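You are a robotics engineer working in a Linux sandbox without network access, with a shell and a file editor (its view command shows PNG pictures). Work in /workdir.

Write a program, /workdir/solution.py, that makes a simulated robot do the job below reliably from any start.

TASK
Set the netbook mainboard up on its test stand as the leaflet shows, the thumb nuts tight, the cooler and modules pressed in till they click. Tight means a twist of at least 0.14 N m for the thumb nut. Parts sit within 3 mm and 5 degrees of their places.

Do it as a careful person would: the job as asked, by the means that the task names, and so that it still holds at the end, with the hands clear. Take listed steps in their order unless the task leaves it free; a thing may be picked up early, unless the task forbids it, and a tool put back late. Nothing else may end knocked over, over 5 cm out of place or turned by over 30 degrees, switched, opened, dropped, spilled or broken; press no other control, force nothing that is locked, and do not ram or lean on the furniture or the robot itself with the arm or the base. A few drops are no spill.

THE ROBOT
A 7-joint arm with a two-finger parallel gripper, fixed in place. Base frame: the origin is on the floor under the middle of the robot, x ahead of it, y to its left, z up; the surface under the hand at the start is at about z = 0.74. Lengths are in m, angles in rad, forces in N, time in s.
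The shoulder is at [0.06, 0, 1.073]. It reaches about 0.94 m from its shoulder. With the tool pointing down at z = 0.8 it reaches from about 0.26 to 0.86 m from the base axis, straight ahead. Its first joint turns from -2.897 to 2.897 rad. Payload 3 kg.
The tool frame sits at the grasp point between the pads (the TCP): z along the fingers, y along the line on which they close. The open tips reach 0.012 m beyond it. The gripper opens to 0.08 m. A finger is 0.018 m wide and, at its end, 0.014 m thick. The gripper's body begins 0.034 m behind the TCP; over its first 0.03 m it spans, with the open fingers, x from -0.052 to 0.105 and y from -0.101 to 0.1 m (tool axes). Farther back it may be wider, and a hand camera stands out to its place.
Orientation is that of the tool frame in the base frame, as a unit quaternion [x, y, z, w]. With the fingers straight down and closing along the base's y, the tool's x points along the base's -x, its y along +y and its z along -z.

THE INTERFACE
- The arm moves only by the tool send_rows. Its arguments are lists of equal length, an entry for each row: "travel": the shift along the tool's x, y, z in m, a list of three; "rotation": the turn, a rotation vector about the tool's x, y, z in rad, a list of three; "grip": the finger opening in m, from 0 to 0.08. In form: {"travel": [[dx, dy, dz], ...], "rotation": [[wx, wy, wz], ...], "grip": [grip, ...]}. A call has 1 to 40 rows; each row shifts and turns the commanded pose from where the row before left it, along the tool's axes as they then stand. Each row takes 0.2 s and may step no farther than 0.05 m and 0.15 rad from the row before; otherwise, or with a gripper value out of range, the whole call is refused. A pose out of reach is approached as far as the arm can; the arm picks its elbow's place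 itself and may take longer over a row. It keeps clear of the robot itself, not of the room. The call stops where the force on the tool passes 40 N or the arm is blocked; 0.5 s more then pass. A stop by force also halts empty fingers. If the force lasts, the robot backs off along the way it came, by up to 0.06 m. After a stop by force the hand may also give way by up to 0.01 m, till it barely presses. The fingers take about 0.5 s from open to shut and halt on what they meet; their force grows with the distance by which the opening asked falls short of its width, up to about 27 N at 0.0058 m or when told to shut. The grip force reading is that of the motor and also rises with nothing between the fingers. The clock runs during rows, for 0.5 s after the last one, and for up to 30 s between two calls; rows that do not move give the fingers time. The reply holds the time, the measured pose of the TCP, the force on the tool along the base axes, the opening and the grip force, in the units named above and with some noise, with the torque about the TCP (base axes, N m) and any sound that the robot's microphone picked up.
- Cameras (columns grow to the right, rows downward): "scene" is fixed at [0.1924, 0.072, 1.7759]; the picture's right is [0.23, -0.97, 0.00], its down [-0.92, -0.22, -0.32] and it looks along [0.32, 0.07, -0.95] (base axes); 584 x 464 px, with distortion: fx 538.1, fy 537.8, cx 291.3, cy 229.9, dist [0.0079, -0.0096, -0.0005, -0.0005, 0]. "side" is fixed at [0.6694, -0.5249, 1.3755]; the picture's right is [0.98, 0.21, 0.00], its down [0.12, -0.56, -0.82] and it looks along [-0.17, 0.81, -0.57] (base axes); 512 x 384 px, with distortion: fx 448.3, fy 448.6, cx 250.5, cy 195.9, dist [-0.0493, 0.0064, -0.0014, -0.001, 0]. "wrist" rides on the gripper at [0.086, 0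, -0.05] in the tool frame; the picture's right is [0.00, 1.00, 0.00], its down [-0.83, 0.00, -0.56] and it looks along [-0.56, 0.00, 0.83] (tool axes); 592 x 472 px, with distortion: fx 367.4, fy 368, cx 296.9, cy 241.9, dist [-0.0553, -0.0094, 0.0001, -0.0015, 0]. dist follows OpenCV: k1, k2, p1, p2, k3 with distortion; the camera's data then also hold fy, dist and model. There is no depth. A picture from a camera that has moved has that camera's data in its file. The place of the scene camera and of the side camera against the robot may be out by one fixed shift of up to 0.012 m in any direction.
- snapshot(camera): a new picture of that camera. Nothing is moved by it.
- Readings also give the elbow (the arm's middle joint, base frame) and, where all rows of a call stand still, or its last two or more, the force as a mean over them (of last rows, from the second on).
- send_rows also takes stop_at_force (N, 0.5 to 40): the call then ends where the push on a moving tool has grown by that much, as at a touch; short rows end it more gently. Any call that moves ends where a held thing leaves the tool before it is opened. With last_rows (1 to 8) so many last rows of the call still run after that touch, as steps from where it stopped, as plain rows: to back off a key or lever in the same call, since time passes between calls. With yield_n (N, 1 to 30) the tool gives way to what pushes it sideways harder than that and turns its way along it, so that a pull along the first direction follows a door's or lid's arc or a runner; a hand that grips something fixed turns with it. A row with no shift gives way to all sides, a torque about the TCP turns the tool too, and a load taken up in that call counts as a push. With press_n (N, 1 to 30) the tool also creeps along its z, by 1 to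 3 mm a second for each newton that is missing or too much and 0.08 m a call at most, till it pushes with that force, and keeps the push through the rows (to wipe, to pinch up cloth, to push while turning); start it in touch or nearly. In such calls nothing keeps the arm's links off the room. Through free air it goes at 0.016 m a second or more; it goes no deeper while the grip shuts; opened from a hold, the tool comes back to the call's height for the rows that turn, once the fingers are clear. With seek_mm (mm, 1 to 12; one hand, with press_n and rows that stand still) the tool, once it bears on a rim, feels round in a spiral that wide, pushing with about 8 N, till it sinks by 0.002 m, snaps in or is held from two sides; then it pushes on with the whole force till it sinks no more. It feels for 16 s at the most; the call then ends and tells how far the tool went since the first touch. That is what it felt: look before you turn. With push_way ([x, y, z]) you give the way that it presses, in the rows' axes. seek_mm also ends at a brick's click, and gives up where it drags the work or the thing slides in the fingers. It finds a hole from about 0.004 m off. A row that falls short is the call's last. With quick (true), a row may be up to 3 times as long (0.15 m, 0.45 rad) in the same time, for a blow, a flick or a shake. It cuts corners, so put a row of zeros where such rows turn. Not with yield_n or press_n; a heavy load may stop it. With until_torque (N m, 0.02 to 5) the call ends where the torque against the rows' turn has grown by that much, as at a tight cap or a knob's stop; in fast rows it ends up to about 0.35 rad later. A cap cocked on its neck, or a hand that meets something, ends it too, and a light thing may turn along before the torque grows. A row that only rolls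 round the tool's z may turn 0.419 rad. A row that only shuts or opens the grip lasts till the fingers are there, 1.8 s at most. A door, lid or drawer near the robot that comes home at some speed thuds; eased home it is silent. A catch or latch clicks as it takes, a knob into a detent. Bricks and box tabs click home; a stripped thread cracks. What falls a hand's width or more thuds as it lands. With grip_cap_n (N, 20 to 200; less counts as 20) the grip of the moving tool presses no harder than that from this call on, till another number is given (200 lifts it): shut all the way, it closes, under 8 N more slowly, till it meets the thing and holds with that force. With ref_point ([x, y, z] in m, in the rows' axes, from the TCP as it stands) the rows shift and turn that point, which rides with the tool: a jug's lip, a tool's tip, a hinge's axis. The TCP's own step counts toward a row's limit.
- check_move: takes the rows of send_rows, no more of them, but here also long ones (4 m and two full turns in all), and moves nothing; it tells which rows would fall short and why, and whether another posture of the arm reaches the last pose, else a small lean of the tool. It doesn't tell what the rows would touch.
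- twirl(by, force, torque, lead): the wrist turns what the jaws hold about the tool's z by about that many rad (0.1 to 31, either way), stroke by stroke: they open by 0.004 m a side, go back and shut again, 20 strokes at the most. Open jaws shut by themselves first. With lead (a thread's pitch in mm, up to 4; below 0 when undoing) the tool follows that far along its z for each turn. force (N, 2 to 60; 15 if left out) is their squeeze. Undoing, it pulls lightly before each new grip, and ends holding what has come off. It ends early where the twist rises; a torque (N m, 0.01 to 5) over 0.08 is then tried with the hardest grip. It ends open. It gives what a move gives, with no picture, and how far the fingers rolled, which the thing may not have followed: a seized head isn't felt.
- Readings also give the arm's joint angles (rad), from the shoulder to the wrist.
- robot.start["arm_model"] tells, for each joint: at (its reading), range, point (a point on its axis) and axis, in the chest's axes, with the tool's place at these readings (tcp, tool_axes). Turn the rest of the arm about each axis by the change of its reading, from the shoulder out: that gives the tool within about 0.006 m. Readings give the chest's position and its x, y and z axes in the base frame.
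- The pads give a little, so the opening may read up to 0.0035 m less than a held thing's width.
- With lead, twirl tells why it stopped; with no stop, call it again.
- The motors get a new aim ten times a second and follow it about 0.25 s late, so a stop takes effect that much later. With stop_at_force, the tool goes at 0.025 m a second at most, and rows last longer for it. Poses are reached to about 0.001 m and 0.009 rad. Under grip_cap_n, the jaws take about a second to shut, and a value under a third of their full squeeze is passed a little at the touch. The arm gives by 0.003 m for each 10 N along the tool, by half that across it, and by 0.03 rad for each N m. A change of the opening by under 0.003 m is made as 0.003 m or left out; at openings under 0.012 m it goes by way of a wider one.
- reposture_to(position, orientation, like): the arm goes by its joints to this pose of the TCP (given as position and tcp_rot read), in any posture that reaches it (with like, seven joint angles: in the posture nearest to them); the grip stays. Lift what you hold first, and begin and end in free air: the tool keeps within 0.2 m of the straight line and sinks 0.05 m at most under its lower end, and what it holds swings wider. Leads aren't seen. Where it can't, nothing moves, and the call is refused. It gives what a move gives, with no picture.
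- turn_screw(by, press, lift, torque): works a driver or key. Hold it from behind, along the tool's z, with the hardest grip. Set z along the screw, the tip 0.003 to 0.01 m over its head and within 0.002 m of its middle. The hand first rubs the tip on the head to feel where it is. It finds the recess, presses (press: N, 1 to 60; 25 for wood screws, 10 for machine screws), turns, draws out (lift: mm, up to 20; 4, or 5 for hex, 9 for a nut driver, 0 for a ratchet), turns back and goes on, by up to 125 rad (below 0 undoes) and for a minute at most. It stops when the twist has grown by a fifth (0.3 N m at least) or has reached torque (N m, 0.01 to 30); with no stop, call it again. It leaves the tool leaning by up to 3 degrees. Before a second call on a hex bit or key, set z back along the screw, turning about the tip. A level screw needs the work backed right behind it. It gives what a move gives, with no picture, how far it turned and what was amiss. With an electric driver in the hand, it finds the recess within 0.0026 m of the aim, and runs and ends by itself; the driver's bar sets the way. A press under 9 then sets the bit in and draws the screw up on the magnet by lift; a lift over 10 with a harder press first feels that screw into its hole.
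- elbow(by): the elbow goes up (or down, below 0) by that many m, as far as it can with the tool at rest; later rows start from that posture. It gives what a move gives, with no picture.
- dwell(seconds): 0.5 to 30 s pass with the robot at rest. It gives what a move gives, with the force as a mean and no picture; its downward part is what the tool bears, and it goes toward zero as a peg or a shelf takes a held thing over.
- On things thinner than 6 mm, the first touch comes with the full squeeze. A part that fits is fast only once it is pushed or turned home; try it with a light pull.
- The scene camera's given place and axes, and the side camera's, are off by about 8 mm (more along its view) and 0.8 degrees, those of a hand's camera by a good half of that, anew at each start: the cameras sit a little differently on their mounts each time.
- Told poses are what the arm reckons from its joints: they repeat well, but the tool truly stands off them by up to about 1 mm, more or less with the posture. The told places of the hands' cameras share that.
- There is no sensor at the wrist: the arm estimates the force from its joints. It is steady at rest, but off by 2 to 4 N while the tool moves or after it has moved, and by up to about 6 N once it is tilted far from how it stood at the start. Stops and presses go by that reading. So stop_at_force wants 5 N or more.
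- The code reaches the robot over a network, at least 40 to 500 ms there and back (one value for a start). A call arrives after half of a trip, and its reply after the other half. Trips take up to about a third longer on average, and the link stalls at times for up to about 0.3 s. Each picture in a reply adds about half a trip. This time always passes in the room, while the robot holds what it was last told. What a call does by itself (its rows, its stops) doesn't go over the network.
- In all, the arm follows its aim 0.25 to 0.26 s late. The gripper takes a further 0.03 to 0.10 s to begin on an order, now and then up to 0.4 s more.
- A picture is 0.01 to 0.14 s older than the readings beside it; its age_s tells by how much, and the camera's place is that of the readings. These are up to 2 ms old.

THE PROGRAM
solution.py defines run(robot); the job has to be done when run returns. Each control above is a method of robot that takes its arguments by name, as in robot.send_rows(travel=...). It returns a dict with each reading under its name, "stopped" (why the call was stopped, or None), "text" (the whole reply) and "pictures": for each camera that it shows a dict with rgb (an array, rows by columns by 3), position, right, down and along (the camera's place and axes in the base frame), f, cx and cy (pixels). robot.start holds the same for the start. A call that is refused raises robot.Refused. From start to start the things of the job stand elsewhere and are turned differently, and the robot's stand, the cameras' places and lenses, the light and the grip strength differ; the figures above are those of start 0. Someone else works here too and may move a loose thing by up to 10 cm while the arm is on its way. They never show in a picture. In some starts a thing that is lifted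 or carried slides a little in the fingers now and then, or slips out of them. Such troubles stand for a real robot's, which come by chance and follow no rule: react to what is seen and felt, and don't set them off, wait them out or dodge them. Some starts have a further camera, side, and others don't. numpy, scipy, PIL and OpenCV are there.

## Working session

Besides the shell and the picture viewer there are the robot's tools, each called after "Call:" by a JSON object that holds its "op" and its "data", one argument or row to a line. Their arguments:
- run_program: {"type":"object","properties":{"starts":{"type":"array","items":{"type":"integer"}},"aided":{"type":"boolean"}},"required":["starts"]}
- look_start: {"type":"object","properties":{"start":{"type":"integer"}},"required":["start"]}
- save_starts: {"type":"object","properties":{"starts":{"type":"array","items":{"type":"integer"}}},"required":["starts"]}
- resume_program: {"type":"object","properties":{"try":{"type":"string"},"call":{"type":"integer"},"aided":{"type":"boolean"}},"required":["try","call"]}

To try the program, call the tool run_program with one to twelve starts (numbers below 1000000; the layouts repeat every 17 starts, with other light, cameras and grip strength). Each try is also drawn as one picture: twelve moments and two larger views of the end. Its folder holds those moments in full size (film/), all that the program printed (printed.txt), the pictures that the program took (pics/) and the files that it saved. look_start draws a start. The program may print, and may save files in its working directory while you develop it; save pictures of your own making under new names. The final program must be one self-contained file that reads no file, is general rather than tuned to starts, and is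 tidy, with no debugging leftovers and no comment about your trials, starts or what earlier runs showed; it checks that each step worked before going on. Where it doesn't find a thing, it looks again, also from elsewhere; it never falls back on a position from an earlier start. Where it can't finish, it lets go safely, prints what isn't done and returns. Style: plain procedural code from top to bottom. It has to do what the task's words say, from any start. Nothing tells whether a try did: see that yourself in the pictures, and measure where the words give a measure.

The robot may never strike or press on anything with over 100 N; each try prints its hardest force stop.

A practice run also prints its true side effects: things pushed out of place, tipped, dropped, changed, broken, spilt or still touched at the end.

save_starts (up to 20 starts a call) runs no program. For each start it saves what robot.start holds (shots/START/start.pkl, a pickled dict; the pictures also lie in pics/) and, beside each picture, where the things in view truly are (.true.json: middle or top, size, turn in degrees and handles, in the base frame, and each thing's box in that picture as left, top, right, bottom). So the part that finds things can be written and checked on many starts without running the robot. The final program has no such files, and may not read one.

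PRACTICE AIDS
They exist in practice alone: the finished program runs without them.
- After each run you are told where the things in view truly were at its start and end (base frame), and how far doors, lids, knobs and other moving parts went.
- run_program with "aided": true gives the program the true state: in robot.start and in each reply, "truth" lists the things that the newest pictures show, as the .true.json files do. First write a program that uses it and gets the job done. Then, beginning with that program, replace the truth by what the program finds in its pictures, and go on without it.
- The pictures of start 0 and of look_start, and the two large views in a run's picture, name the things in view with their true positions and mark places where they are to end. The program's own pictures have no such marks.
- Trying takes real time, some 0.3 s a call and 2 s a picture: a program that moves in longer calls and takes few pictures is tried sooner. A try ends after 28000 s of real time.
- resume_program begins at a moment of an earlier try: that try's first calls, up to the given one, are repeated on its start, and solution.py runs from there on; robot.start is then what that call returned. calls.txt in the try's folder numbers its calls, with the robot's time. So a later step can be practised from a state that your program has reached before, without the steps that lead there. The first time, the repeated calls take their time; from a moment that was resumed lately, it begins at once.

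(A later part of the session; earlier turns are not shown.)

```bash
cd /workdir && cat src/a_base.py src/a_shapes.py src/b_arm.py
```

```text
"""Sets the netbook mainboard up on its test stand. Lengths are in mm, angles in rad."""
from types import SimpleNamespace

import cv2
import numpy as np
from numpy import pi
from numpy.linalg import inv, norm
from scipy.ndimage import gaussian_filter
from scipy.optimize import least_squares
from scipy.spatial import ConvexHull
from scipy.spatial.transform import Rotation

UP = np.array([0.0, 0.0, 1.0])
SHOULDER = np.array([60.0, 0.0, 1073.0])
CAMERA = np.array([86.0, 0.0, -50.0])
TABLE_HEIGHT = 740.0
PLATE_HEIGHT = 8.0
LEAST_TILT, MOST_TILT = -0.85, 0.55

job = SimpleNamespace()


class Trouble(Exception):
    """A step did not work out."""


class Lost(Exception):
    """The job cannot go on."""


class Slipped(Trouble):
    """The held part has left the fingers."""


# ---------------------------------------------------------------- geometry

def frame(x=0.0, y=0.0, z=0.0, yaw=0.0, pitch=0.0, roll=0.0):
    pose = np.eye(4)
    pose[:3, :3] = Rotation.from_euler("ZYX", [yaw, pitch, roll]).as_matrix()
    pose[:3, 3] = x, y, z
    return pose


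def offset(values):
    """A pose from a shift and a rotation vector."""
    pose = np.eye(4)
    pose[:3, :3] = Rotation.from_rotvec(values[3:]).as_matrix()
    pose[:3, 3] = values[:3]
    return pose


def difference(start, end):
    """The shift and rotation vector that lead from one pose to another, in the first one's axes."""
    step = inv(start) @ end
    return np.r_[step[:3, 3], Rotation.from_matrix(step[:3, :3]).as_rotvec()]


def shifted(pose, shift):
    pose = pose.copy()
    pose[:3, 3] += shift
    return pose


def apply(pose, points):
    return np.asarray(points, float) @ pose[:3, :3].T + pose[:3, 3]


def unit(vector):
    return vector / (norm(vector, axis=-1, keepdims=True) + 1e-12)


def wrap(angle, middle=0.0):
    return (angle - middle + pi) % (2 * pi) - pi + middle


def heading(pose):
    """The yaw of a part or of the hand, read from its y axis."""
    return np.arctan2(-pose[0, 1], pose[1, 1])


def lean_of(pose):
    return np.arccos(np.clip(pose[2, 2], -1, 1))


def bearing(point):
    return np.arctan2(point[1] - SHOULDER[1], point[0] - SHOULDER[0])


def hand_pose(point, yaw, tilt=0.0):
    """Fingers down and the camera looking along yaw; a positive tilt lowers the camera."""
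    return frame(*point, yaw=yaw, pitch=pi - tilt)


def prism(outline, bottom, top):
    """A solid as two rings of corners; the outline runs counter-clockwise."""
    return np.array([[[x, y, z] for x, y in outline] for z in (bottom, top)], float)


def box(x, y, width, depth, bottom, top):
    return prism([(x + i * width / 2, y + j * depth / 2) for i, j in ((-1, -1), (1, -1), (1, 1), (-1, 1))], bottom, top)


def cylinder(x, y, radius, bottom, top):
    return prism([(x + radius * np.cos(a), y + radius * np.sin(a)) for a in np.arange(24) * pi / 12], bottom, top)


def patch(x, y, width, depth, level):
    """A flat face, which shows from above only."""
    return box(x, y, width, depth, level, level)[1]


def disc(x, y, radius, level):
    return cylinder(x, y, radius, level, level)[1]


def both_faces(solid):
    return [solid[1], solid[0, ::-1]]


def stood_up(*pieces):
    """Pieces that were drawn lying on their backs, raised to face along -y."""
    return [apply(frame(roll=pi / 2), piece) for piece in pieces]


def card(width, height, shoulder, notch, *faces):
    edge, tab = width / 2, width / 2 - shoulder
    rim = [(-tab, 0), (notch - 1, 0), (notch - 1, 3.5), (notch + 1, 3.5), (notch + 1, 0), (tab, 0),
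           (tab, 7.3), (edge, 7.3), (edge, height), (-edge, height), (-edge, 7.3), (-tab, 7.3)]
    contacts = box(0, 1.65, 2 * tab, 3.3, -0.6, 0.6)
    return stood_up(*both_faces(prism(rim, -0.6, 0.6)), *both_faces(contacts), *faces)


def corners_of(shape):
    return np.vstack([piece.reshape(-1, 3) for piece in shape])


# ---------------------------------------------------------------- the things, each as solids and faces

STUDS = [(-66, -42), (66, -42), (-66, 42), (66, 42)]
SHAPES = {
    "spacer": [cylinder(0, 0, 6.5, 0.3, 12), *both_faces(cylinder(0, 0, 6.5, 0, 12)),
               *both_faces(cylinder(0, 0, 2.75, 0, 12))],
    "nut": [cylinder(0, 0, 10, 4.7, 13), *both_faces(cylinder(0, 0, 10, 4.7, 13)),
            *both_faces(cylinder(0, 0, 2.4, 0, 13)), disc(0, 0, 6, 0)[::-1]],
    "heat sink": [box(0, 0, 40, 40, 0.4, 22)] + [patch(0, y, 40, 1.7, 22) for y in np.linspace(-19.2, 19.2, 9)],
    "fan": [box(0, 0, 40, 40, 5, 15), disc(0, 0, 18.7, 15), disc(0, 0, 7.15, 15)]
           + [apply(frame(yaw=k * pi / 2), box(22.5, 0, 0, 16, 0, 13)) for k in range(4)],
    "board": [box(0, 0, 156, 108, -2, 0), box(-24, 0, 45, 45, 0, 7), box(14, 12, 6, 72.4, 0, 6),
              box(35, 12, 6, 72.4, 0, 6), box(-24, 43, 25.2, 6.4, 0, 6), box(-24, -43, 25.2, 6.4, 0, 6),
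              box(24, -44, 25.2, 6.4, 0, 6), box(-66, 0, 9.2, 14.5, 0, 6), box(60, 0, 8.8, 16, 0, 11)]
             + [disc(x, y, 6, 0) for x, y in STUDS],
    "memory module": card(67.6, 30, 0.1, 8.5, patch(-14.5, 19, 29.3, 12.4, 1.8),
                          *[patch(x, 19, 11, 16.5, 1.7) for x in (9, 24.3)],
                          *[patch(x, 19, 11, 16.5, -1.7)[::-1] for x in (-24.3, -9, 9, 24.3)]),
    "drive card": card(22, 42, 1, 5, patch(0, 24.85, 19.7, 29.5, 2.4)),
    "radio card": card(22, 30, 1, -5, patch(0, 18.7, 19.5, 16.6, 2.4)),
    "fault display": card(22, 34, 1, 1.5, patch(0, 20.8, 19.2, 20, 2.4)),
    "boot stick": stood_up(box(0, 28.9, 16.8, 33.8, -3.6, 3.6), box(0, 6, 12, 12, -2, 2)),
    "clock battery": stood_up(cylinder(0, 18, 10.5, -1.7, 1.7), box(0, 4.6, 9.2, 9.2, -2.1, 2.1)),
    "rack": [box(0, 0, 92, 170, 0, 10)],
    "leaflet": [apply(frame(y=-40, roll=pi / 3), box(0, 50, 420, 100, 0, 0))],
    "rest": [box(-51, 0, 12, 64, -24, -2), box(51, 0, 12, 64, -24, -2), box(0, 0, 90, 24, -24, -18)],
    "stand": [box(0, 0, 189, 149, -8, 0)] + [cylinder(x, y + 5, 2.5, 0, 20.4) for x, y in STUDS],
}
RACK_SLOTS = [("memory module", 0, 34), ("memory module", 0, 70), ("drive card", -26, -2), ("radio card", 26, -2),
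              ("fault display", -26, -38), ("boot stick", 26, -38), ("clock battery", 0, -72)]

# Where the fingers take a part: its width between them, the grasp point, and the hand's yaws against the part.
ROUND, SQUARE, EDGEWISE = np.arange(24) * pi / 12, np.arange(4) * pi / 2, (pi / 2, -pi / 2)
GRIPS = {
    "spacer": (12.5, (0, 0, 15), ROUND),
    "nut": (19.6, (0, 0, 16.5), ROUND),
    "board": (41.5, (17, 0, 15), EDGEWISE),
    "heat sink": (40, (0, 0, 22), SQUARE),
    "fan": (45, (0, 0, 16), SQUARE),
    "memory module": (67.6, (0, 0, 25), EDGEWISE),
    "drive card": (22, (0, 0, 34), EDGEWISE),
    "radio card": (22, (0, 0, 25), EDGEWISE),
    "fault display": (22, (0, 0, 27), EDGEWISE),
    "boot stick": (17, (0, 0, 37), EDGEWISE),
    "clock battery": (20.5, (0, 0, 22), EDGEWISE),
}


def new_thing(name, pose, fixed=False, slot=None):
    """A thing is fixed once it is fitted, and has strayed once it may lie in any way."""
    return SimpleNamespace(name=name, pose=pose, fixed=fixed, slot=slot, strayed=False)


def forget(thing):
    job.things = [other for other in job.things if other is not thing]


def play(thing):
    """How much wider than a part the fingers open: on the board, a socket stands close by."""
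    return 4.4 if thing.name == "board" else 6.5


def is_card(thing):
    return any(thing.name == slot[0] for slot in RACK_SLOTS)


def is_thin(name):
    """Bare circuit boards, which lean in their slots."""
    return name in ("memory module", "drive card", "radio card", "fault display")


def bounds(name):
    """The middle and the size of the box around a thing."""
    corners = corners_of(SHAPES[name])
    return (corners.max(0) + corners.min(0)) / 2, corners.max(0) - corners.min(0)


def hull_corners(name):
    corners = corners_of(SHAPES[name])
    return corners[ConvexHull(corners, qhull_options="QJ").vertices]


def skeleton(name):
    """Points along the edges of a thing, for judging the room around it."""
    if name == "leaflet":
        x, along = np.meshgrid(np.linspace(-211, 211, 43), np.arange(0, 330, 10))
        return apply(frame(y=-35, roll=1.08), np.c_[x.ravel(), along.ravel(), 0 * x.ravel()])
    rings = [ring for piece in SHAPES[name] for ring in piece.reshape(-1, *piece.shape[-2:])]
    points = np.vstack([np.linspace(a, b, int(norm(b - a) / 3) + 2) for ring in rings
                        for a, b in zip(ring, np.roll(ring, 1, axis=0))])
    return points[np.unique(np.round(points / 2), axis=0, return_index=True)[1]]


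SKELETONS = {name: skeleton(name) for name in SHAPES}


# ---------------------------------------------------------------- moving the arm

def note(reply):
    job.reading = reply
    job.tool = offset(np.r_[1000 * np.array(reply["position"]), Rotation.from_quat(reply["tcp_rot"]).as_rotvec()])
    job.gap = 1000 * reply["finger_gap"]
    heard = str(reply.get("heard"))
    job.clicked = "snap" in heard or "click" in heard or (job.clicked and "pop" not in heard)


def is_holding():
    return job.reading["finger_force"] > 8 and job.gap > 5


def send(poses, loaded=False, **options):
    """Runs the tool through the poses, one to a row. Tells whether it got through unstopped."""
    for first in range(0, len(poses), 40):
        batch = poses[first:first + 40]
        rows = np.array([difference(a, b) for a, b in zip([job.aim] + batch, batch)])
        note(job.robot.send_rows(travel=(rows[:, :3] / 1000).tolist(), rotation=rows[:, 3:].tolist(),
                                 grip=[job.opening / 1000] * len(rows), **options))
        job.aim = job.tool if job.reading["stopped"] else batch[-1]
        if job.held is not None and not is_holding():
            raise Slipped(f"the {job.held.name} slipped out of the fingers")
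        if job.reading["stopped"]:
            return False
    if not loaded:
        # The joints stick a little, so one reading corrects the commanded pose only in part.
        error = difference(job.aim, job.tool)
        job.aim = job.aim @ offset(error * (1.0 if norm(error[:3]) > 2.5 else 0.25))
    return True


def line(start, goal, step):
    change = difference(start, goal)
    count = int(max(norm(change[:3]) / step, norm(change[3:]) / 0.13)) + 1
    return [start @ offset(change * (k + 1) / count) for k in range(count)]


def move(goal, step=30.0, **options):
    return send(line(job.aim, goal, step), **options)


def set_fingers(opening):
    job.opening = opening
    send([job.aim], loaded=True)


def posture(pose):
    """How far the joints stay from their limits with the elbow upright, and the last joint's angle for that."""
    axis, spins = pose[:3, 2], np.linspace(-3.92, 2.35, 300)
    link = np.outer(np.sin(spins), pose[:3, 1]) - np.outer(np.cos(spins), pose[:3, 0])
    wrist = pose[:3, 3] - 207 * axis - 88 * link - SHOULDER
    span, outward, hinge = norm(wrist, axis=1), unit(wrist * [1, 1, 0]), np.cross(link, axis)
    bend = np.arccos(np.clip((392.8 ** 2 + span ** 2 - 326.6 ** 2) / (2 * 392.8 * span), -1, 1))
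    dip = (np.arcsin(-wrist[:, 2] / span) + bend + 0.2116)[:, None]
    forearm = outward * np.cos(dip) - UP * np.sin(dip)
    roll = np.arccos(np.clip((hinge * np.cross(UP, outward)).sum(1), -1, 1))
    k = np.argmin(25 * abs((forearm * hinge).sum(1)) + roll)
    pitch = np.arctan2(forearm[k] @ link[k], forearm[k] @ axis)
    return min((718 - span[k]) / 60, (span[k] - 222) / 60, 0.9 - roll[k], pitch + 0.35,
               spins[k] + 3.58, 1.98 - spins[k]), spins[k]


def comfort(pose):
    """Below 0, a pose is out of reach."""
    return posture(pose)[0]


def stance(pose):
    """A hand pose as place, lean and spin, of which the spin follows the last joint."""
    lean = np.cross(-UP, pose[:3, 2])
    lean = unit(lean) * np.arcsin(min(norm(lean), 1.0))
    yaw = heading(offset(np.r_[0, 0, 0, -lean]) @ pose)
    return np.r_[pose[:3, 3], lean, wrap(yaw - bearing(pose[:3, 3]), -posture(pose)[1])]


def sweep(start, goal):
    """Poses along a line that keeps off the robot's base and turns the hand the way its joint allows."""
    first, last = stance(start), stance(goal)
    nearest = min(340, norm((first[:3] - SHOULDER)[:2]), norm((last[:3] - SHOULDER)[:2]))
    turn = abs(last[6] - first[6]) + abs(wrap(bearing(last) - bearing(first))) + norm(last[3:6] - first[3:6])
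    count = int(max(norm(last[:3] - first[:3]) / (40 if job.held is None else 14), turn / 0.13)) + 1
    poses = [start]
    for k in range(1, count + 1):
        now = first + (last - first) * k / count
        radial = (now[:3] - SHOULDER) * [1, 1, 0]
        point = now[:3] + unit(radial) * max(0, nearest - norm(radial))
        pose = offset(np.r_[point, now[3:6]]) @ hand_pose((0, 0, 0), now[6] + bearing(point))
        poses += line(poses[-1], pose, 48)
    return poses[1:]


def obstacles(names=None, without=None):
    return np.vstack([np.zeros((0, 3))] + [apply(thing.pose, SKELETONS[thing.name]) for thing in job.things
                                           if thing is not without and (names is None or thing.name in names)])


def clearance(pose, opening, points):
    """The least distance between the points and the hand, taken as boxes that reach back up the arm."""
    x, y, z = apply(inv(pose), points).T
    finger = (-9.5, 9.5, opening / 2, opening / 2 + 15 + 0.75 * np.clip(-6 - z, 0, 16), 12.2)
    least = 99.0
    for x0, x1, y0, y1, front in (finger, (-24, 24, -1, 102, -34), (-33, 33, -1, 102, -55), (-53, 0, -1, 25, -42),
                                  (74, 111, -1, 15, -42), (0, 90, -1, 8, -62), (-50, 85, -1, 70, -105)):
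        gaps = np.stack([np.maximum(x0 - x, x - x1), np.maximum(y0 - abs(y), abs(y) - y1), z - front])
        least = (norm(np.maximum(gaps, 0), axis=0) + np.minimum(gaps.max(0), 0)).min(initial=least)
    return least


def ground(points, margin):
    """How high the table, or what stands on it, reaches within the margin around each point."""
    corner = points.reshape(-1, 3).min(0)[:2] - margin - 2
    cells = (points[..., :2] - corner).astype(int)
    heights = np.full(cells.reshape(-1, 2).max(0)[::-1] + margin + 2, job.table, np.float32)
    solids = [apply(thing.pose, piece.reshape(-1, 3)) for thing in job.things if thing.name != "leaflet"
              for piece in SHAPES[thing.name]]
    for solid in sorted(solids, key=lambda solid: solid[:, 2].max()):
        cv2.fillConvexPoly(heights, cv2.convexHull((solid[:, :2] - corner).astype(np.int32)), solid[:, 2].max())
    heights = cv2.dilate(heights, cv2.getStructuringElement(cv2.MORPH_ELLIPSE, (2 * margin + 1,) * 2))
    return heights[cells[..., 1], cells[..., 0]]


def finger_tips(opening):
    return np.array([[x, side * (opening / 2 + y), 12.2] for x in (-9, 9) for side in (-1, 1) for y in (0, 14)])


def underside():
    """The foremost points of the hand and of what it holds, in the hand's axes."""
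    body = [[x, y, -34] for x in (-24, 24) for y in range(-100, 101, 20)]
    body += [[x, y, z] for x, z in ((-52, -43), (74, -55), (96, -43)) for y in (-14, 14)]
    load = [] if job.held is None else [apply(job.hold, SKELETONS[job.held.name])]
    return np.vstack([finger_tips(job.opening), body] + load)


def raised(pose, level):
    return shifted(pose, UP * max(0, level - apply(pose, underside())[:, 2].min()))


def plan_route(stops):
    """Up, along the stops and over what is in the way; a load stays low, so that it cannot fall far."""
    if job.held is None:
        stops = [raised(pose, job.table + 80) for pose in stops]
    track = [stops[0]] + [pose for a, b in zip(stops, stops[1:]) for pose in sweep(a, b)]
    if job.held is not None:
        places = np.array([pose[:3, 3] for pose in track])
        points = np.array([apply(pose, underside()) for pose in track])
        room_to_slide = max(11, 12 - apply(job.hold, SKELETONS[job.held.name])[:, 2].min())
        needed = places[:, 2] + (ground(points, 16) + room_to_slide - points[..., 2]).max(1)
        needed[[0, -1]] = np.maximum(needed, places[:, 2])[[0, -1]]
        way = np.r_[0, np.cumsum(norm(np.diff(places[:, :2], axis=0), axis=1))]
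        levels = (needed - 0.7 * np.maximum(abs(way - way[:, None]) - 8, 0)).max(1)
        track = [shifted(pose, UP * (level - pose[2, 3])) for pose, level in zip(track, levels)]
    climb = line(job.aim, track[0], 15 if job.held is None else 5)
    return climb + [pose for a, b in zip(track, track[1:]) for pose in line(a, b, 48)]


def travel(goal):
    """Goes to a pose at or above the goal, drawing back from the leaflet on the way where need be."""
    routes = [plan_route([job.aim, goal])]
    for thing in job.things:
        for margin in (60, 110, 160) if thing.name == "leaflet" else ():
            via = [shifted(pose, -thing.pose[:3, 1] * max(0, apply(inv(thing.pose), pose[:3, 3])[1] + margin))
                   for pose in (job.aim, goal)]
            routes.append(plan_route([job.aim, *via, goal]))
    leaflet = obstacles(["leaflet"])
    route = max(routes, key=lambda poses: min([20] + [clearance(pose, 80, leaflet) for pose in poses]))
    if not send(route):
        log('travel stopped', job.reading["stopped"])  # dbg
        raise Trouble("the arm was stopped on its way")
    joints = job.reading["joint angles"]
    if abs(joints[2] * np.sin(joints[1])) > 0.15:
        note(job.robot.elbow(by=0.3))
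        job.aim = job.tool
        move(route[-1])
```

```bash
cd /workdir && cat src/c_see.py src/d_stand.py src/e_survey.py
```

```text
# ---------------------------------------------------------------- pictures

COLOUR_BINS = (90, 90, 14)


def make_view(picture):
    axes = np.c_[picture["right"], picture["down"], picture["along"]]
    told = offset(np.r_[1000 * np.array(picture["position"]), Rotation.from_matrix(axes).as_rotvec()])
    image = picture["rgb"].astype(np.float32)
    return SimpleNamespace(image=image, told=told, pose=told, dist=picture.get("dist", np.zeros(5)),
                           focal=np.array([picture["f"], picture.get("fy", picture["f"])]),
                           centre=np.array([picture["cx"], picture["cy"]]),
                           free=np.ones(image.shape[:2], np.float32), edges=edge_map(image))


def edge_map(image):
    """Sharp edges of any contrast as unit vectors at twice their angle, so that their sign drops out."""
    smooth = cv2.GaussianBlur(np.sqrt(image + 4), (0, 0), 0.7)
    slope = cv2.Scharr(smooth, -1, 1, 0) + 1j * cv2.Scharr(smooth, -1, 0, 1)
    detail = smooth - cv2.GaussianBlur(smooth, (0, 0), 2.5)
    edges = 1.5 * (slope * (cv2.Scharr(detail, -1, 1, 0) + 1j * cv2.Scharr(detail, -1, 0, 1))).sum(2)
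    energy = (abs(slope) ** 2).sum(2)
    edges /= cv2.blur(cv2.dilate(energy, np.ones((5, 5))), (3, 3)) + 8 * np.median(energy) + 5
    return np.dstack([edges.real, edges.imag]).astype(np.float32)


def project(view, points):
    local = apply(inv(view.pose), points)
    depth = np.maximum(local[..., 2], 1.0)
    x, y = local[..., 0] / depth, local[..., 1] / depth
    k1, k2, p1, p2, _ = view.dist
    r = np.minimum(x * x + y * y, 2.0)
    gain = 1 + r * (k1 + r * k2)
    return np.stack([x * gain + 2 * p1 * x * y + p2 * (r + 2 * x * x),
                     y * gain + 2 * p2 * x * y + p1 * (r + 2 * y * y)], -1) * view.focal + view.centre


def sample(image, pixels):
    return cv2.remap(image, pixels.astype(np.float32), None, cv2.INTER_LINEAR)


def look():
    """A picture of the hand's camera, with the fingers masked out."""
    view = make_view(job.robot.snapshot(camera="wrist")["pictures"]["wrist"])
    view.pose = view.told @ job.eye
    for side in (-1, 1):
        finger = [[x, side * (job.gap / 2 + y), z] for x in (-11 if job.held is None else 5, 11)
                  for y, z in ((0, 13.5), (16, 13.5), (29, -20), (29, -40), (0, -40))]
        pixels = project(view, apply(job.tool, finger)).astype(np.int32)
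        cv2.fillConvexPoly(view.free, cv2.convexHull(pixels), 0)
    view.free = cv2.erode(view.free, np.ones((3, 3)), borderValue=0)
    return view


def cover(view, pieces, margin):
    """The pixels that some solids and faces cover, widened or narrowed by a margin."""
    mask = np.zeros_like(view.free)
    for piece in pieces:
        points = piece[apply(inv(view.pose), piece)[..., 2] > 20]
        if len(points):
            cv2.fillConvexPoly(mask, cv2.convexHull(project(view, points).astype(np.int32)), 1)
    return (cv2.dilate if margin > 0 else cv2.erode)(mask, np.ones((2 * abs(margin) + 1,) * 2))


def colour_counts(view, mask):
    """Each pixel's bin by hue and lightness, and how often each bin occurs under the mask."""
    red, green, blue = np.moveaxis(np.log(cv2.blur(view.image, (3, 3)) + 12), -1, 0)
    bins = [25 * (red - green) + 45, 25 * (blue - green) + 45, 4 * green - 9]
    bins = np.ravel_multi_index([values.astype(int) for values in bins], COLOUR_BINS, mode="clip")
    counts = np.bincount(bins.ravel(), (mask * view.free).ravel(), np.prod(COLOUR_BINS))
    return bins, gaussian_filter(counts.reshape(COLOUR_BINS), (0.8, 0.8, 1.2)).ravel()


def learn_colours(thing, views):
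    for view in views:
        mask = cover(view, [apply(thing.pose, piece) for piece in SHAPES[thing.name]], -1)
        job.colours[thing.name] = job.colours.get(thing.name, 0) + colour_counts(view, mask)[1].astype(np.float32)


def colour_share(view, name):
    """How much the colour of each pixel speaks for a part."""
    bins, scene = colour_counts(view, 1)
    part = job.colours[name] / job.colours[name].sum()
    return (part / (part + 3 * scene / scene.sum() + 1e-5))[bins]


def grid(pose, width, depth, step):
    """Points on the xy plane of a pose; rows run along its y."""
    x, y = np.meshgrid(np.arange(-width / 2, width / 2 + step / 2, step),
                       np.arange(-depth / 2, depth / 2 + step / 2, step))
    return apply(pose, np.dstack([x, y, 0 * x]))


def best_rectangle(feature, step, width, depth):
    """Where a map is high within a rectangle and low around it: score, row and column, turn."""
    reach = int((np.hypot(width, depth) / 2 + 16) / step)
    y, x = np.mgrid[-reach:reach + 1, -reach:reach + 1] * step
    found = []
    for turn in np.radians(np.arange(0, 180, 3)):
        outside = np.maximum(abs(x * np.cos(turn) + y * np.sin(turn)) - width / 2,
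                             abs(y * np.cos(turn) - x * np.sin(turn)) - depth / 2)
        inner, rim = outside < 0, (outside > 0) & (outside < 16)
        scores = cv2.filter2D(feature, -1, (inner / inner.sum() - rim / rim.sum()).astype(np.float32))
        found.append((scores.max(), np.unravel_index(scores.argmax(), scores.shape), turn))
    return max(found)


def outline(view, shape, pose, spacing):
    """Visible points on the outlines of a shape's pieces, with their normals in the picture."""
    points, normals = [np.zeros((1, 3))], [np.zeros((1, 2))]
    for piece in shape:
        corners = piece.reshape(-1, 3)
        pixels = project(view, apply(pose, corners)).astype(np.float32)
        if piece.ndim == 2 and cv2.contourArea(pixels, oriented=True) > 0:
            continue
        hull = np.arange(len(piece)) if piece.ndim == 2 else cv2.convexHull(pixels, returnPoints=False).ravel()
        hull = np.r_[hull, hull[0]]
        sides = np.diff(pixels[hull], axis=0)
        way = np.r_[0, np.cumsum(norm(sides, axis=1) + 1e-6)]
        count = int(np.clip(way[-1] / spacing, 6, 600))
        stops = (np.arange(count) + 0.5) * way[-1] / count
        points.append(np.stack([np.interp(stops, way, corners[hull, k]) for k in range(3)], -1))
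        normals.append(unit(sides[np.searchsorted(way, stops) - 1]) @ [[0, 1], [-1, 0]])
    points, normals = np.vstack(points), np.vstack(normals)
    seen = sample(view.free, project(view, apply(pose, points))[None])[0] > 0.99
    return points[seen], normals[seen]


def edge_strength(edges, pixels, normals):
    values = sample(edges, pixels)
    return values[..., 0] * (normals[..., 0] ** 2 - normals[..., 1] ** 2) + values[..., 1] * 2 * normals.prod(-1)


def search(views, shape, pose, reach, pivot=None):
    """Tries a grid of poses; reach holds the largest shifts and turns along the pivot's axes."""
    pivot = pose if pivot is None else pivot
    density = max(view.focal[0] / norm(view.pose[:3, 3] - pose[:3, 3]) for view in views)
    step = max(1.5 / density, max(reach[:3]) / 12)
    size = norm(apply(inv(pivot) @ pose, corners_of(shape)), axis=1).max()
    counts = np.ceil(np.array(reach) / step * [1, 1, 1, size, size, size]).astype(int)
    spans = [np.linspace(-r, r, 2 * n + 1) for r, n in zip(reach, counts)]
    shifts = np.stack(np.meshgrid(*spans[:3]), -1).reshape(-1, 3) @ pivot[:3, :3].T
    maps = [cv2.GaussianBlur(view.edges * view.free[..., None], (0, 0), 0.5 * step * density) for view in views]
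    best = -np.inf, pose
    for turn in np.stack(np.meshgrid(*spans[3:]), -1).reshape(-1, 3):
        turned = pivot @ offset(np.r_[0, 0, 0, turn]) @ inv(pivot) @ pose
        scores, count = np.zeros(len(shifts)), 1
        for view, edges in zip(views, maps):
            points, normals = outline(view, shape, turned, max(3, size * density / 12))
            if len(points):
                scores += edge_strength(edges, project(view, apply(turned, points) + shifts[:, None]), normals).sum(1)
                count += len(points)
        if scores.max() / count > best[0]:
            best = scores.max() / count, shifted(turned, shifts[scores.argmax()])
    return best[1]


def nearest_edges(view, shape, pose, window):
    """For the points of an outline: the nearest edge across it, and how clear that edge is."""
    points, normals = outline(view, shape, pose, 3)
    if not len(points):
        return points, normals, normals, np.zeros(0)
    pixels = project(view, apply(pose, points))
    steps = np.arange(-4, 4.1, 0.25)[:, None]
    strength = np.maximum(edge_strength(view.edges, pixels + steps[..., None] * normals, normals), 0)
    likely = strength * np.exp(-0.5 * (steps / window) ** 2)
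    peak = strength * (abs(steps - steps[likely.argmax(0), 0]) < 1.3) + 1e-9
    return points, normals, pixels + ((peak * steps).sum(0) / peak.sum(0))[:, None] * normals, likely.max(0)


def refine(views, shape, pose, slack, pivot=None):
    """Draws a pose onto the edges; slack tells how far it may be off. Gives it with the share that fits."""
    pivot = pose if pivot is None else pivot
    slack, values = np.array(slack, float), np.zeros(6)

    def posed(trial):
        return pivot @ offset(trial * slack) @ inv(pivot) @ pose

    def errors(trial):
        now = posed(trial)
        return np.concatenate([((project(view, apply(now, points)) - pixels) * normals).sum(1) * clear
                               for view, points, normals, pixels, clear in pairs] + [0.1 * trial] * 30)

    for window in (2.5, 1.5, 1.5):
        pairs = [(view, *nearest_edges(view, shape, posed(values), window)) for view in views]
        values = least_squares(errors, values, loss="soft_l1", f_scale=0.3, xtol=1e-4, ftol=1e-4).x
    clear = np.concatenate([nearest_edges(view, shape, posed(values), 1.0)[3] for view in views])
    return posed(values), clear.sum() / (len(clear) + 8)


def evidence(views, shape, pose):
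    """How much of an outline lies on edges, less what finds none. Lines that coincide count once."""
    total = 0
    for view in views:
        _, _, pixels, clear = nearest_edges(view, shape, pose, 1.0)
        total += (clear[np.unique(np.round(pixels / 2.5), axis=0, return_index=True)[1]] - 0.1).sum()
    return total


def locate(views, shape, pose, reach, turn):
    """The pose of a thing that stands near a guess, and how well it fits."""
    views = [view for view in views if len(outline(view, shape, pose, 6)[0]) > 3]
    if not views:
        return pose, 0.0
    pose = search(views, shape, pose, (reach, reach, 0, 0, 0, turn))
    return refine(views, shape, pose, (3, 3, 0, 0, 0, min(turn, 0.1)))


# ---------------------------------------------------------------- the stand and the camera's mount

SCREWS = np.array([[x, y, 0.0] for x in (-86, 86) for y in (-66, 66)])


def guess_stand(view, around):
    """The dark, colourless patch of a picture that is most like the stand's plate."""
    points = grid(frame(around[0], around[1], TABLE_HEIGHT + 5), 1000, 1000, 4)
    pixels = project(view, points)
    seen = sample(view.free, pixels) > 0.99
    colour = np.log(sample(cv2.blur(view.image, (3, 3)), pixels) + 8)
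    green = colour @ [-0.5, 1, -0.5]
    colour -= np.median(colour[seen & (green >= np.percentile(green[seen], 75))], axis=0)
    plate = np.clip(-4 * colour.mean(2), 0, 1) * np.clip(colour @ [7, -14, 7], 0, 1)
    _, cell, turn = best_rectangle(np.where(seen, plate, 0.4).astype(np.float32), 4, 189, 149)
    return frame(*points[cell][:2], TABLE_HEIGHT + PLATE_HEIGHT, turn)


def find_screws(view, stand, reach):
    """Pairs of a screw of the stand and its pixel."""
    y, x = np.mgrid[-28:29, -28:29] * 0.2
    ring = cv2.GaussianBlur(((np.hypot(x, y) < 4.1) & (np.hypot(x, y) > 1.3)).astype(np.float32), (0, 0), 2.5)
    found = []
    for screw in SCREWS:
        points = grid(stand @ frame(*screw), 2 * reach + 12, 2 * reach + 12, 0.2)
        pixels = project(view, points)
        scores = cv2.matchTemplate(sample(view.image.mean(2), pixels), ring, cv2.TM_CCOEFF_NORMED)
        scores *= cv2.erode(sample(view.free, pixels), np.ones((45, 45)))[28:-28, 28:-28]
        if scores.max() > 0.75:
            found.append((screw, pixels[28:-28, 28:-28][np.unravel_index(scores.argmax(), scores.shape)]))
    return found


def adjust(views, reach):
    """Fits the stand's pose and the camera's seat on its mount to the screws; gives their errors in pixels."""
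    seen = [(view, screw, pixel) for view in views for screw, pixel in find_screws(view, job.stand, reach)]
    level = TABLE_HEIGHT + PLATE_HEIGHT

    def errors(values):
        job.eye, job.stand = offset(values[:6]), frame(*values[6:])
        for view in views:
            view.pose = view.told @ job.eye
        misses = [project(view, apply(job.stand, screw)) - pixel for view, screw, pixel in seen]
        return np.concatenate(misses + [values[:6] / [20, 20, 20, 0.04, 0.04, 0.04], [(values[8] - level) / 2]])

    start = np.r_[difference(np.eye(4), job.eye), job.stand[:3, 3], heading(job.stand)]
    scale = [1, 1, 1, 0.005, 0.005, 0.005, 1, 1, 1, 0.005]
    for spread in (3.0, 0.4):
        start = least_squares(errors, start, x_scale=scale, loss="cauchy", f_scale=spread).x
    return norm(errors(start)[:2 * len(seen)].reshape(-1, 2), axis=1)


def find_stand():
    scene = make_view(job.robot.start["pictures"]["scene"])
    vantages = [guess_stand(scene, (550, 150))[:3, 3]]
    vantages += [SHOULDER + [520 * np.cos(a), 520 * np.sin(a), 0] for a in (0.6, 0.0, 1.2, -0.6, -1.2)]
    for point in vantages:
        for _ in range(2):
            radius = np.clip(norm((point - SHOULDER)[:2]) - 100, 360, 700)
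            yaw = bearing(point)
            travel(hand_pose(SHOULDER + [radius * np.cos(yaw), radius * np.sin(yaw), -20], yaw))
            view = look()
            job.stand, job.eye = guess_stand(view, point), np.eye(4)
            point = job.stand[:3, 3]
            if (adjust([view], 12) < 1.5).sum() >= 3:
                lettering = [sample(view.image, project(view, grid(job.stand @ frame(y=y), 100, 8, 1))).mean()
                             for y in (-64, 64)]
                job.stand = job.stand @ frame(yaw=pi * (lettering[1] > lettering[0]))
                return view
    raise Trouble("the test stand was not found")


def calibrate(first_view):
    """Looks at the stand's screws from all round and at several heights and leans."""
    views = [first_view]
    middle = job.stand[:3, 3]
    spins = [wrap(heading(job.stand) + k * pi / 2 - bearing(middle), 0.785) for k in range(4)]
    for yaw in np.clip(sorted(spins), -1.75, 3.3) + bearing(middle):
        ahead = np.array([np.cos(yaw), np.sin(yaw), 0])
        sideways = abs(np.cos(yaw - heading(job.stand))) > 0.7
        for height, back, tilt in ((165, 25, 0.0), (115, 15, 0.0), (130, 50, 0.3), (110, 15, -0.4)):
            pose = hand_pose(middle + height * UP - back * ahead, yaw, tilt)
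            if comfort(pose) > 0.05 and not (tilt and sideways):
                travel(pose)
                views.append(look())
        adjust(views, 14)
    misses = adjust(views, 3)
    if (misses < 1.0).sum() < 16:
        raise Trouble("the hand's camera could not be calibrated on the stand")
    job.table = job.stand[2, 3] - PLATE_HEIGHT
    job.things = [new_thing("stand", job.stand, fixed=True)]
    job.board = job.stand @ frame(0, 5, 14)
    log('stand', job.stand[:3, 3], np.degrees(heading(job.stand)).round(2), (difference(np.eye(4), job.eye) * [1, 1, 1, 1e3, 1e3, 1e3]).round(1), len(views), len(misses), np.median(misses).round(2), misses.max().round(1))  # dbg


# ---------------------------------------------------------------- finding the loose things

SURVEY_STEP = 2.0
# For each thing: the colour that marks it, the size of that patch, its level, the turns to try, and how many there are.
LOOSE = {
    "leaflet": ("paper", 420, 80, 0, (0, pi), 1),
    "board": ("blue", 156, 108, 24, (0, pi), 1),
    "rack": ("dark", 92, 170, 0, (0, pi), 1),
    "heat sink": ("warm", 42, 42, 0, SQUARE[:2], 1),
    "fan": ("dark", 42, 42, 0, (0, pi / 8, pi / 4, -pi / 8), 1),
    "nut": ("warm", 19, 19, 0, (0,), 4),
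    "spacer": ("white", 12, 12, 0, (0,), 4),
}


def survey_views(turn):
    views = []
    for x, y in ((0, 110), (-260, 110), (-260, -130), (0, -130), (260, -130), (260, 110)):
        target = apply(job.stand, (x, y, 0))
        yaws = heading(job.stand) + pi / 2 + turn + np.array([0, 0.5, -0.5, 1, -1, 1.5, -1.5, 2, -2, 3])
        poses = [hand_pose(target + [-85 * np.cos(yaw), -85 * np.sin(yaw), 285 if turn else 262], yaw) for yaw in yaws]
        pose = max(poses, key=lambda pose: min(comfort(pose), 0.15))
        if comfort(pose) > 0:
            travel(pose)
            views.append(look())
    return views


def colour_maps(views, points):
    """A plan of the table from above, split into the colours of the things. Also gives the table's extent."""
    total, weights = 0, 1e-9
    for view in views:
        pixels = project(view, points)
        weight = (sample(view.free, pixels) * unit(view.pose[:3, 3] - points)[..., 2] ** 10)[..., None]
        total, weights = total + weight * sample(cv2.blur(view.image, (2, 2)), pixels), weights + weight
    colour = np.log(total / weights + 6)
    green = np.minimum(colour[..., 1] - colour[..., 0], colour[..., 1] - colour[..., 2])
    colour -= np.median(colour[green > np.percentile(green, 70)], axis=0)
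    red, blue, light = colour[..., 0] - colour[..., 1], colour[..., 2] - colour[..., 1], colour.mean(2)

    bare = cv2.erode((cv2.blur(np.hypot(red, blue), (3, 3)) < 0.08).astype(np.uint8), np.ones((7, 7)))
    labels = cv2.connectedComponents(bare)[1]
    large = np.flatnonzero(np.bincount(labels.ravel())[1:] > 1500) + 1
    table = np.zeros_like(bare)
    cv2.fillConvexPoly(table, cv2.convexHull(cv2.findNonZero(np.isin(labels, large).astype(np.uint8))), 1)

    def above(values, low, span):
        return np.clip((values - low) / span, 0, 1)

    warm, cold = above(red - blue, 0.2, 0.25), above(blue - red, 0.25, 0.25)
    grey = above(red + blue, 0.05, 0.12) * (1 - warm)
    maps = {"warm": warm, "blue": cold, "dark": above(-light, 0.35, 0.3) * (1 - cold) * (1 - warm),
            "white": grey * above(light, -0.1, 0.3), "paper": np.maximum(grey, cold)}
    return {name: (values * cv2.dilate(table, np.ones((13, 13)))).astype(np.float32)
            for name, values in maps.items()}, table


def racked_shape(name):
    return [np.maximum(piece, [-99, -99, 6]) for piece in SHAPES[name]]


def slot_pose(rack, slot):
    name, x, y = slot
    return rack @ (frame(x, y + 0.5, 4, roll=0.05) if is_thin(name) else frame(x, y + 0.2, 4))


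def full_shape(name):
    """The rack is told from its reverse by what still stands in it."""
    if name != "rack":
        return SHAPES[name]
    return SHAPES[name] + [apply(slot_pose(np.eye(4), slot), piece) for slot in job.racked
                           for piece in racked_shape(slot[0])]


def survey(views):
    """Finds everything that is not yet fitted."""
    points = grid(job.stand @ frame(0, 10, -2), 840, 600, SURVEY_STEP)
    maps, table = colour_maps(views, points)
    job.bare = points[cv2.erode(table, np.ones((31, 31)), borderValue=0) > 0]
    job.things = [thing for thing in job.things if thing.fixed or thing.strayed]

    def strike_out(pose, width, depth):
        x, y, _ = np.moveaxis(apply(inv(pose), points), -1, 0)
        for values in maps.values():
            values[(abs(x) < width / 2) & (abs(y) < depth / 2)] = 0

    strike_out(job.stand, 197, 157)
    for thing in job.things:
        if thing.name == "rest":
            strike_out(thing.pose, 126, 76)
        if thing.strayed:
            strike_out(thing.pose, *bounds(thing.name)[1][:2] + 16)
    for name, (colour, width, depth, level, turns, count) in LOOSE.items():
        wanted = count - sum(thing.name == name for thing in job.things)
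        for _ in range(wanted + 2):
            if wanted == 0:
                break
            match, cell, turn = best_rectangle(maps[colour], SURVEY_STEP, width, depth)
            if match < 0.2:
                break
            guesses = [frame(*points[cell][:2], job.table + level, heading(job.stand) + turn + extra) for extra in turns]
            pose, fit = max((locate(views, full_shape(name), guess, 14, 0 if len(turns) == 1 else 0.2 if width < 50 else 0.06)
                             for guess in guesses), key=lambda result: result[1])
            log(' ', name, apply(inv(job.stand), pose[:3, 3]).round(0), np.degrees(wrap(heading(pose) - heading(job.stand))).round(), 'match %.2f fit %.2f' % (match, fit))  # dbg
            if fit < 0.2:
                maps[colour][max(cell[0] - 8, 0):cell[0] + 8, max(cell[1] - 8, 0):cell[1] + 8] = 0
                continue
            wanted -= 1
            job.things.append(new_thing(name, pose))
            learn_colours(job.things[-1], views if name in GRIPS else [])
            if name == "leaflet":
                strike_out(pose @ frame(y=150), 450, 390)
            else:
                strike_out(pose, width + 16, depth + 16)
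            if name == "rack":
                job.things += [new_thing(slot[0], slot_pose(pose, slot), slot=slot) for slot in job.racked]
```

```bash
cd /workdir && cat src/f_handle.py
```

```text
# ---------------------------------------------------------------- picking up and setting down

def merit(pose, openings, points):
    """How well the hand fits at a pose and on the way down to it (below 0: hardly), and the best of the openings."""
    ease = min(comfort(pose), comfort(shifted(pose, 60 * UP)))
    if ease < 0:
        return ease - 1, openings[0]
    points = points[norm(points - pose[:3, 3], axis=1) < 330]
    room, opening = max((min(clearance(pose, opening, points), 6 + opening - min(openings)), opening)
                        for opening in openings)
    return min(ease / 0.12, room / 5, 1) * (1 + 0.005 * min(room, 12) + 0.1 * min(ease, 0.4)), opening


def best_seat(thing, hold, seats):
    """Of the seats that look alike, the one where the hand fits best."""
    points = obstacles(without=thing)
    rated = [(merit(seat @ inv(hold), [GRIPS[thing.name][0] + play(thing)], points)[0]
              - 0.03 * abs(stance(seat @ inv(hold))[6] - stance(thing.pose @ inv(hold))[6]), seat) for seat in seats]
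    return max(rated, key=lambda pair: pair[0])


def possible_grasps(thing):
    """Grasps of an upright thing, each with its worth, its opening and whether it is a plain one. Where room is short,
    the hand may stand aside or askew with its fingers wide: shutting them draws the part in."""
    width, centre, yaws = GRIPS[thing.name]
    points = obstacles(without=thing)
    asides = (0,) if yaws is EDGEWISE else (0, -8, 8, -16, 16, -24, 24)
    skews = (0, -0.25, 0.25, -0.5, 0.5, pi / 4) if yaws is SQUARE else (0, -0.09, 0.09) if yaws is ROUND else (0,)
    ways = sorted((abs(tilt) + abs(aside) / 25 + 2 * abs(skew), tilt, aside, skew)
                  for tilt in np.r_[-0.87, np.arange(-8, 6) / 10] for aside in asides for skew in skews)
    grasps = []
    for cost, tilt, aside, skew in ways:
        span = width * (np.cos(skew) + abs(np.sin(skew))) + 2 * abs(aside)
        openings = [span + play(thing)] + [min(span + 12, 80)] * (thing.name != "board")
        depth = 7 * (abs(tilt) > 0.45)
        height = centre[2] - 12.2 + (12.2 - depth) * np.cos(tilt) + 9 * abs(np.sin(tilt))
        plain = not aside and not skew and abs(tilt) <= (0 if thing.name == "nut" else 0.4)
        for yaw in yaws if openings[0] <= 80 else ():
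            grasp = hand_pose((centre[0], centre[1], height), yaw + skew, tilt) @ frame(0, aside, -depth)
            value, opening = merit(thing.pose @ grasp, openings, points)
            if value > -0.9:
                value -= 2 * (value < 0) + cost + 0.01 * abs(stance(thing.pose @ grasp)[6])
                grasps.append((value, grasp, opening, plain))
        if sum(entry[0] > 1 - cost for entry in grasps) > 3:
            break
    return sorted(grasps, key=lambda entry: -entry[0])


def plan_grasp(thing, seats):
    """The grasp, relative to the thing, its opening, and whether it serves to seat the thing without a regrasp."""
    plans = []
    for value, grasp, opening, plain in possible_grasps(thing)[:10]:
        fits = plain * max(0, best_seat(thing, inv(grasp), seats)[0])
        if fits or not is_card(thing):
            plans.append((value + 0.3 * fits, grasp, opening, fits > 0))
    if not plans:
        raise Trouble(f"there is no room to grasp the {thing.name}")
    return max(plans, key=lambda plan: plan[0])[1:]


def sight(thing, view):
    """Finds the thing, or the rack that it stands in, in a close picture; tells whether it is there."""
    target = thing if thing.slot is None else next(other for other in job.things if other.name == "rack")
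    pose, reach, turn = target.pose, 8, 0.06
    if target.name not in ("board", "rack"):
        shifts = grid(np.eye(4), 30, 30, 1).reshape(-1, 1, 3)
        scores = silhouette_scores([view], [likeness(view, thing)], apply(pose, hull_corners(thing.name)) + shifts, 1.2)
        pose, reach, turn = shifted(pose, shifts[scores.argmax(), 0]), 1.5, 0 if GRIPS[thing.name][2] is ROUND else 0.15
        log('  colour', shifts[scores.argmax(), 0], '%.2f' % scores.max())  # dbg
        if scores.max() < 0.3:
            return False
    pose, fit = locate([view], full_shape(target.name), pose, reach, turn)
    log('  sight', thing.name, difference(target.pose, pose) * [1, 1, 1, 57, 57, 57], 'fit %.2f' % fit)  # dbg
    if fit < 0.22:
        return thing.strayed
    target.pose = pose
    for other in job.things:
        if other.slot is not None and target.name == "rack":
            other.pose = slot_pose(pose, other.slot)
    return True


def descend(goal, step=4.0, force=8):
    """Goes to a pose below, stopping at a touch; tells whether it got there."""
    return move(goal, step, stop_at_force=force)


def reach_for(thing, goal):
    move(goal @ frame(z=-45), 10)
    if not descend(goal) and norm(difference(goal, job.tool)[:3]) > 3.5:
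        raise Trouble(f"the hand was blocked on its way to the {thing.name}")


def take_hold(thing, point, axis, width):
    """Shuts the fingers on a thing and lifts it clear. They centre its point and line its axis up with theirs."""
    set_fingers(width - (3.5 if is_card(thing) and thing.strayed else 2))
    if not is_holding() or job.gap > width * (1.42 if GRIPS[thing.name][2] is SQUARE else 1) + 3:
        raise Trouble(f"the fingers missed the {thing.name}")
    hold = inv(job.tool) @ thing.pose
    held_at = apply(hold, point) * [1, 0, 1]
    hold = offset(np.r_[0, 0, 0, np.cross(hold[:3, :3] @ axis, [0, 1, 0])]) @ hold
    job.held, job.hold = thing, shifted(hold, held_at - apply(hold, point))
    log('  gap %.1f' % job.gap, job.reading['finger_force'], held_at)  # dbg
    forget(thing)
    if thing.slot is not None:
        job.racked.remove(thing.slot)
    if thing.name == "board" and not thing.strayed:
        job.things.append(new_thing("rest", thing.pose, fixed=True))
    thing.slot, thing.strayed = None, True
    move(shifted(job.aim, 10 * UP), 2)


def pick_up(thing, seats):
    """Grasps and lifts a thing that stands the right way up. Tells whether the grasp serves to seat it."""
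    for _ in range(3):
        grasp, job.opening, direct = plan_grasp(thing, seats)
        expected = thing.pose
        travel(thing.pose @ grasp @ frame(z=-55))
        views = [look()]
        if not sight(thing, views[0]):
            raise Trouble(f"the {thing.name} is not where it was")
        if norm(difference(expected, thing.pose) * [1, 1, 1, 40, 40, 40]) < 4:
            break
    log('  grasp tilt %.1f spin %.2f open %.0f direct %s' % (np.arcsin(norm(grasp[:2, 2])), stance(thing.pose @ grasp)[6], job.opening, direct), 'q', job.reading["joint angles"])  # dbg
    reach_for(thing, thing.pose @ grasp)
    views.append(look())
    shape = SHAPES[thing.name] if thing.slot is None else racked_shape(thing.name)
    pose, fit = refine(views, shape, thing.pose, (1.5, 1.5, 0.3, 0.05 * is_card(thing), 0, 0.03))
    log('  close', difference(thing.pose, pose) * [1, 1, 1, 57, 57, 57], 'fit %.2f' % fit, '%.2f' % refine(views[1:], shape, pose, np.zeros(6))[1])  # dbg
    if thing.slot is None and refine(views[1:], shape, pose, np.zeros(6))[1] < 0.15:
        raise Trouble(f"the {thing.name} is not between the fingers")
    thing.pose = pose
    learn_colours(thing, views)
    take_hold(thing, GRIPS[thing.name][1], grasp[:3, 1], GRIPS[thing.name][0])
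    return direct and (is_card(thing) or job.gap < GRIPS[thing.name][0] + 3)


def measure_hold():
    """Sees how the held part sits in the fingers now: about as it was taken, or slid down or round."""
    view, name, tool = look(), job.held.name, job.tool
    shape, expected = SHAPES[name], tool @ job.hold
    colours = (colour_share(view, name) - 0.25) * view.free

    def coloured(pose):
        return 0.05 * (colours * cover(view, [apply(pose, piece) for piece in shape], 0)).sum()

    def score(pose):
        return evidence([view], shape, pose) + coloured(pose)

    def moved(x=0.0, z=0.0, pitch=0.0, roll=0.0):
        return tool @ frame(x, 0, z + 4, 0, pitch, roll) @ frame(z=-4) @ job.hold

    # The battery is a disc, which can roll between the pads.
    rolls = (0, -0.1, 0.1, -0.2, 0.2) if name == "clock battery" else (0,)
    guesses = [moved(x, roll=roll) for x in (0, -1.2, 1.2, -2.4, 2.4) for roll in rolls]
    slack = (0.7, 0.4, 0.4, 0.005 + max(rolls) / 5, 0.02, 0.01)
    near = max((refine([view], shape, guess, slack, tool)[0] for guess in guesses),
               key=lambda pose: score(pose) - norm((pose - expected)[:3, 3]))
    margin = 0.1 * abs(evidence([view], shape, near)) + 4
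    guesses = [search([view], shape, moved(0, z, pitch), (2.5, 0, 5, 0, 0.03, 0), tool)
               for z in (0, 10) for pitch in np.linspace(-0.32, 0.32, 9)]
    guesses.append(max((moved(z=z) for z in range(-3, 15)), key=coloured))
    pad = apply(inv(job.hold), (0, 0, 4))
    far = max((refine([view], shape, guess, (0.7, 0.4, 2, 0.005, 0.05, 0.01), tool)[0] for guess in guesses),
              key=lambda pose: score(pose) - 0.3 * margin * abs(apply(inv(tool) @ pose, pad)[0]))
    has_slid = score(far) > score(near) + margin
    log('  hold near', difference(tool, near @ inv(job.hold)) * [1, 1, 1, 57, 57, 57], '%.0f' % score(near), 'far', difference(tool, far @ inv(job.hold))[::2] * [1, 1, 57], '%.0f' % score(far), 'SLID' * bool(has_slid), 'call', len(job.robot.log) - 1)  # dbg
    job.hold = inv(tool) @ (far if has_slid else near)


def pitch_in_hand():
    """How far the held part's top leans towards the camera while the hand is upright."""
    return np.arctan2(job.hold[0, 2], -job.hold[2, 2])


def height_over(seat):
    return (job.tool @ job.hold)[2, 3] - seat[2, 3]


def bring_over(seats):
    """Carries the held part to above its seat; gives the seat chosen."""
    seat = best_seat(job.held, job.hold, seats)[1]
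    travel(seat @ inv(job.hold))
    measure_hold()
    if abs(pitch_in_hand()) > 0.65:
        set_down(-pitch_in_hand())
        raise Trouble("the part had swung round between the fingers")
    return seat


def lower(seat, rim):
    """Lowers the held part past the rim of its seat, till it touches; gives the height left."""
    target, bias = seat @ inv(job.hold), np.zeros(3)
    descend(shifted(target, UP * (rim + 7)), 3)
    for height in rim + np.array([5, 3.5, 2, 0.5]):
        bias = np.clip(bias + 0.5 * (target - job.tool)[:3, 3] * [1, 1, 0], -1, 1)
        if not descend(shifted(target, bias + UP * height), 2, 7) or height_over(seat) > height + 2:
            return height_over(seat)
    error = (job.tool - target)[:2, 3]  # dbg
    descend(shifted(target, bias - 7 * UP), 1.2, 7)
    log('  lower err', error, 'end', (job.tool - target)[:3, 3], 'F', job.reading["ft_force"], bool(job.reading["stopped"]))  # dbg
    return height_over(seat)


def feel_in(seat):
    """Rubs the held part round on the rim that it bears on, till it sinks in. Tells whether it did so at the seat."""
    send([job.aim] * 2, loaded=True, press_n=8, seek_mm=5, push_way=(-job.tool[2, :3]).tolist())
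    job.aim = job.tool
    off = (job.tool @ job.hold - seat)[:3, 3]
    log('  seek', off, job.reading["stopped"], job.reading["ft_force"])  # dbg
    return "sank" in (job.reading["stopped"] or "") and norm(off[:2]) < 5.5


def hand_over():
    """The held thing is from now on taken to stand where it is."""
    thing, job.held = job.held, None
    thing.pose = job.tool @ job.hold
    job.things.append(thing)
    return thing


def back_off():
    """Opens the fingers a little if they press on something, and rises clear of everything."""
    if job.reading["finger_force"] > 4:
        set_fingers(min(80, job.gap + 5))
    move(raised(job.aim, job.table + 80), 8)


def let_go():
    """Takes the load off, opens a little and rises."""
    move(job.tool, loaded=True)
    set_fingers(min(80, job.gap + 0.3 + play(hand_over())))
    move(shifted(job.aim, 55 * UP), 8)


def touch_table(tilt):
    """Lowers the held thing onto a free spot of the table, with the hand as near this tilt as the table allows."""
    tilt = np.clip(tilt, LEAST_TILT, MOST_TILT)
    spots = job.bare[::23]
    spots = spots[abs(norm((spots - SHOULDER)[:, :2], axis=1) - 550) < 130]
    points = obstacles()
    room = np.array([norm((points[::3] - spot)[:, :2], axis=1).min() for spot in spots])
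    costs = norm(spots - job.tool[:3, 3], axis=1) - 8 * np.minimum(room - bounds(job.held.name)[1].max() / 2, 60)
    choices = []
    for index in np.argsort(costs)[:160:4]:
        for spin in (0, pi / 2, -pi / 2, pi):
            pose = raised(hand_pose(spots[index] - 50 * UP, bearing(spots[index]) + spin, tilt), job.table)
            value = min(merit(pose, [job.gap + 12], points)[0], 1)
            choices.append((600 * value - costs[index] - 30 * abs(stance(pose)[6] - stance(job.tool)[6]), pose))
    pose = max(choices, key=lambda choice: choice[0])[1]
    travel(pose)
    descend(shifted(pose, -9 * UP), 1.2, 6)
    log('  set down tilt %.2f' % tilt, job.tool[:3, 3], (job.tool - pose)[2, 3].round(1), job.reading["ft_force"])  # dbg


def set_down(tilt):
    touch_table(tilt)
    let_go()
```

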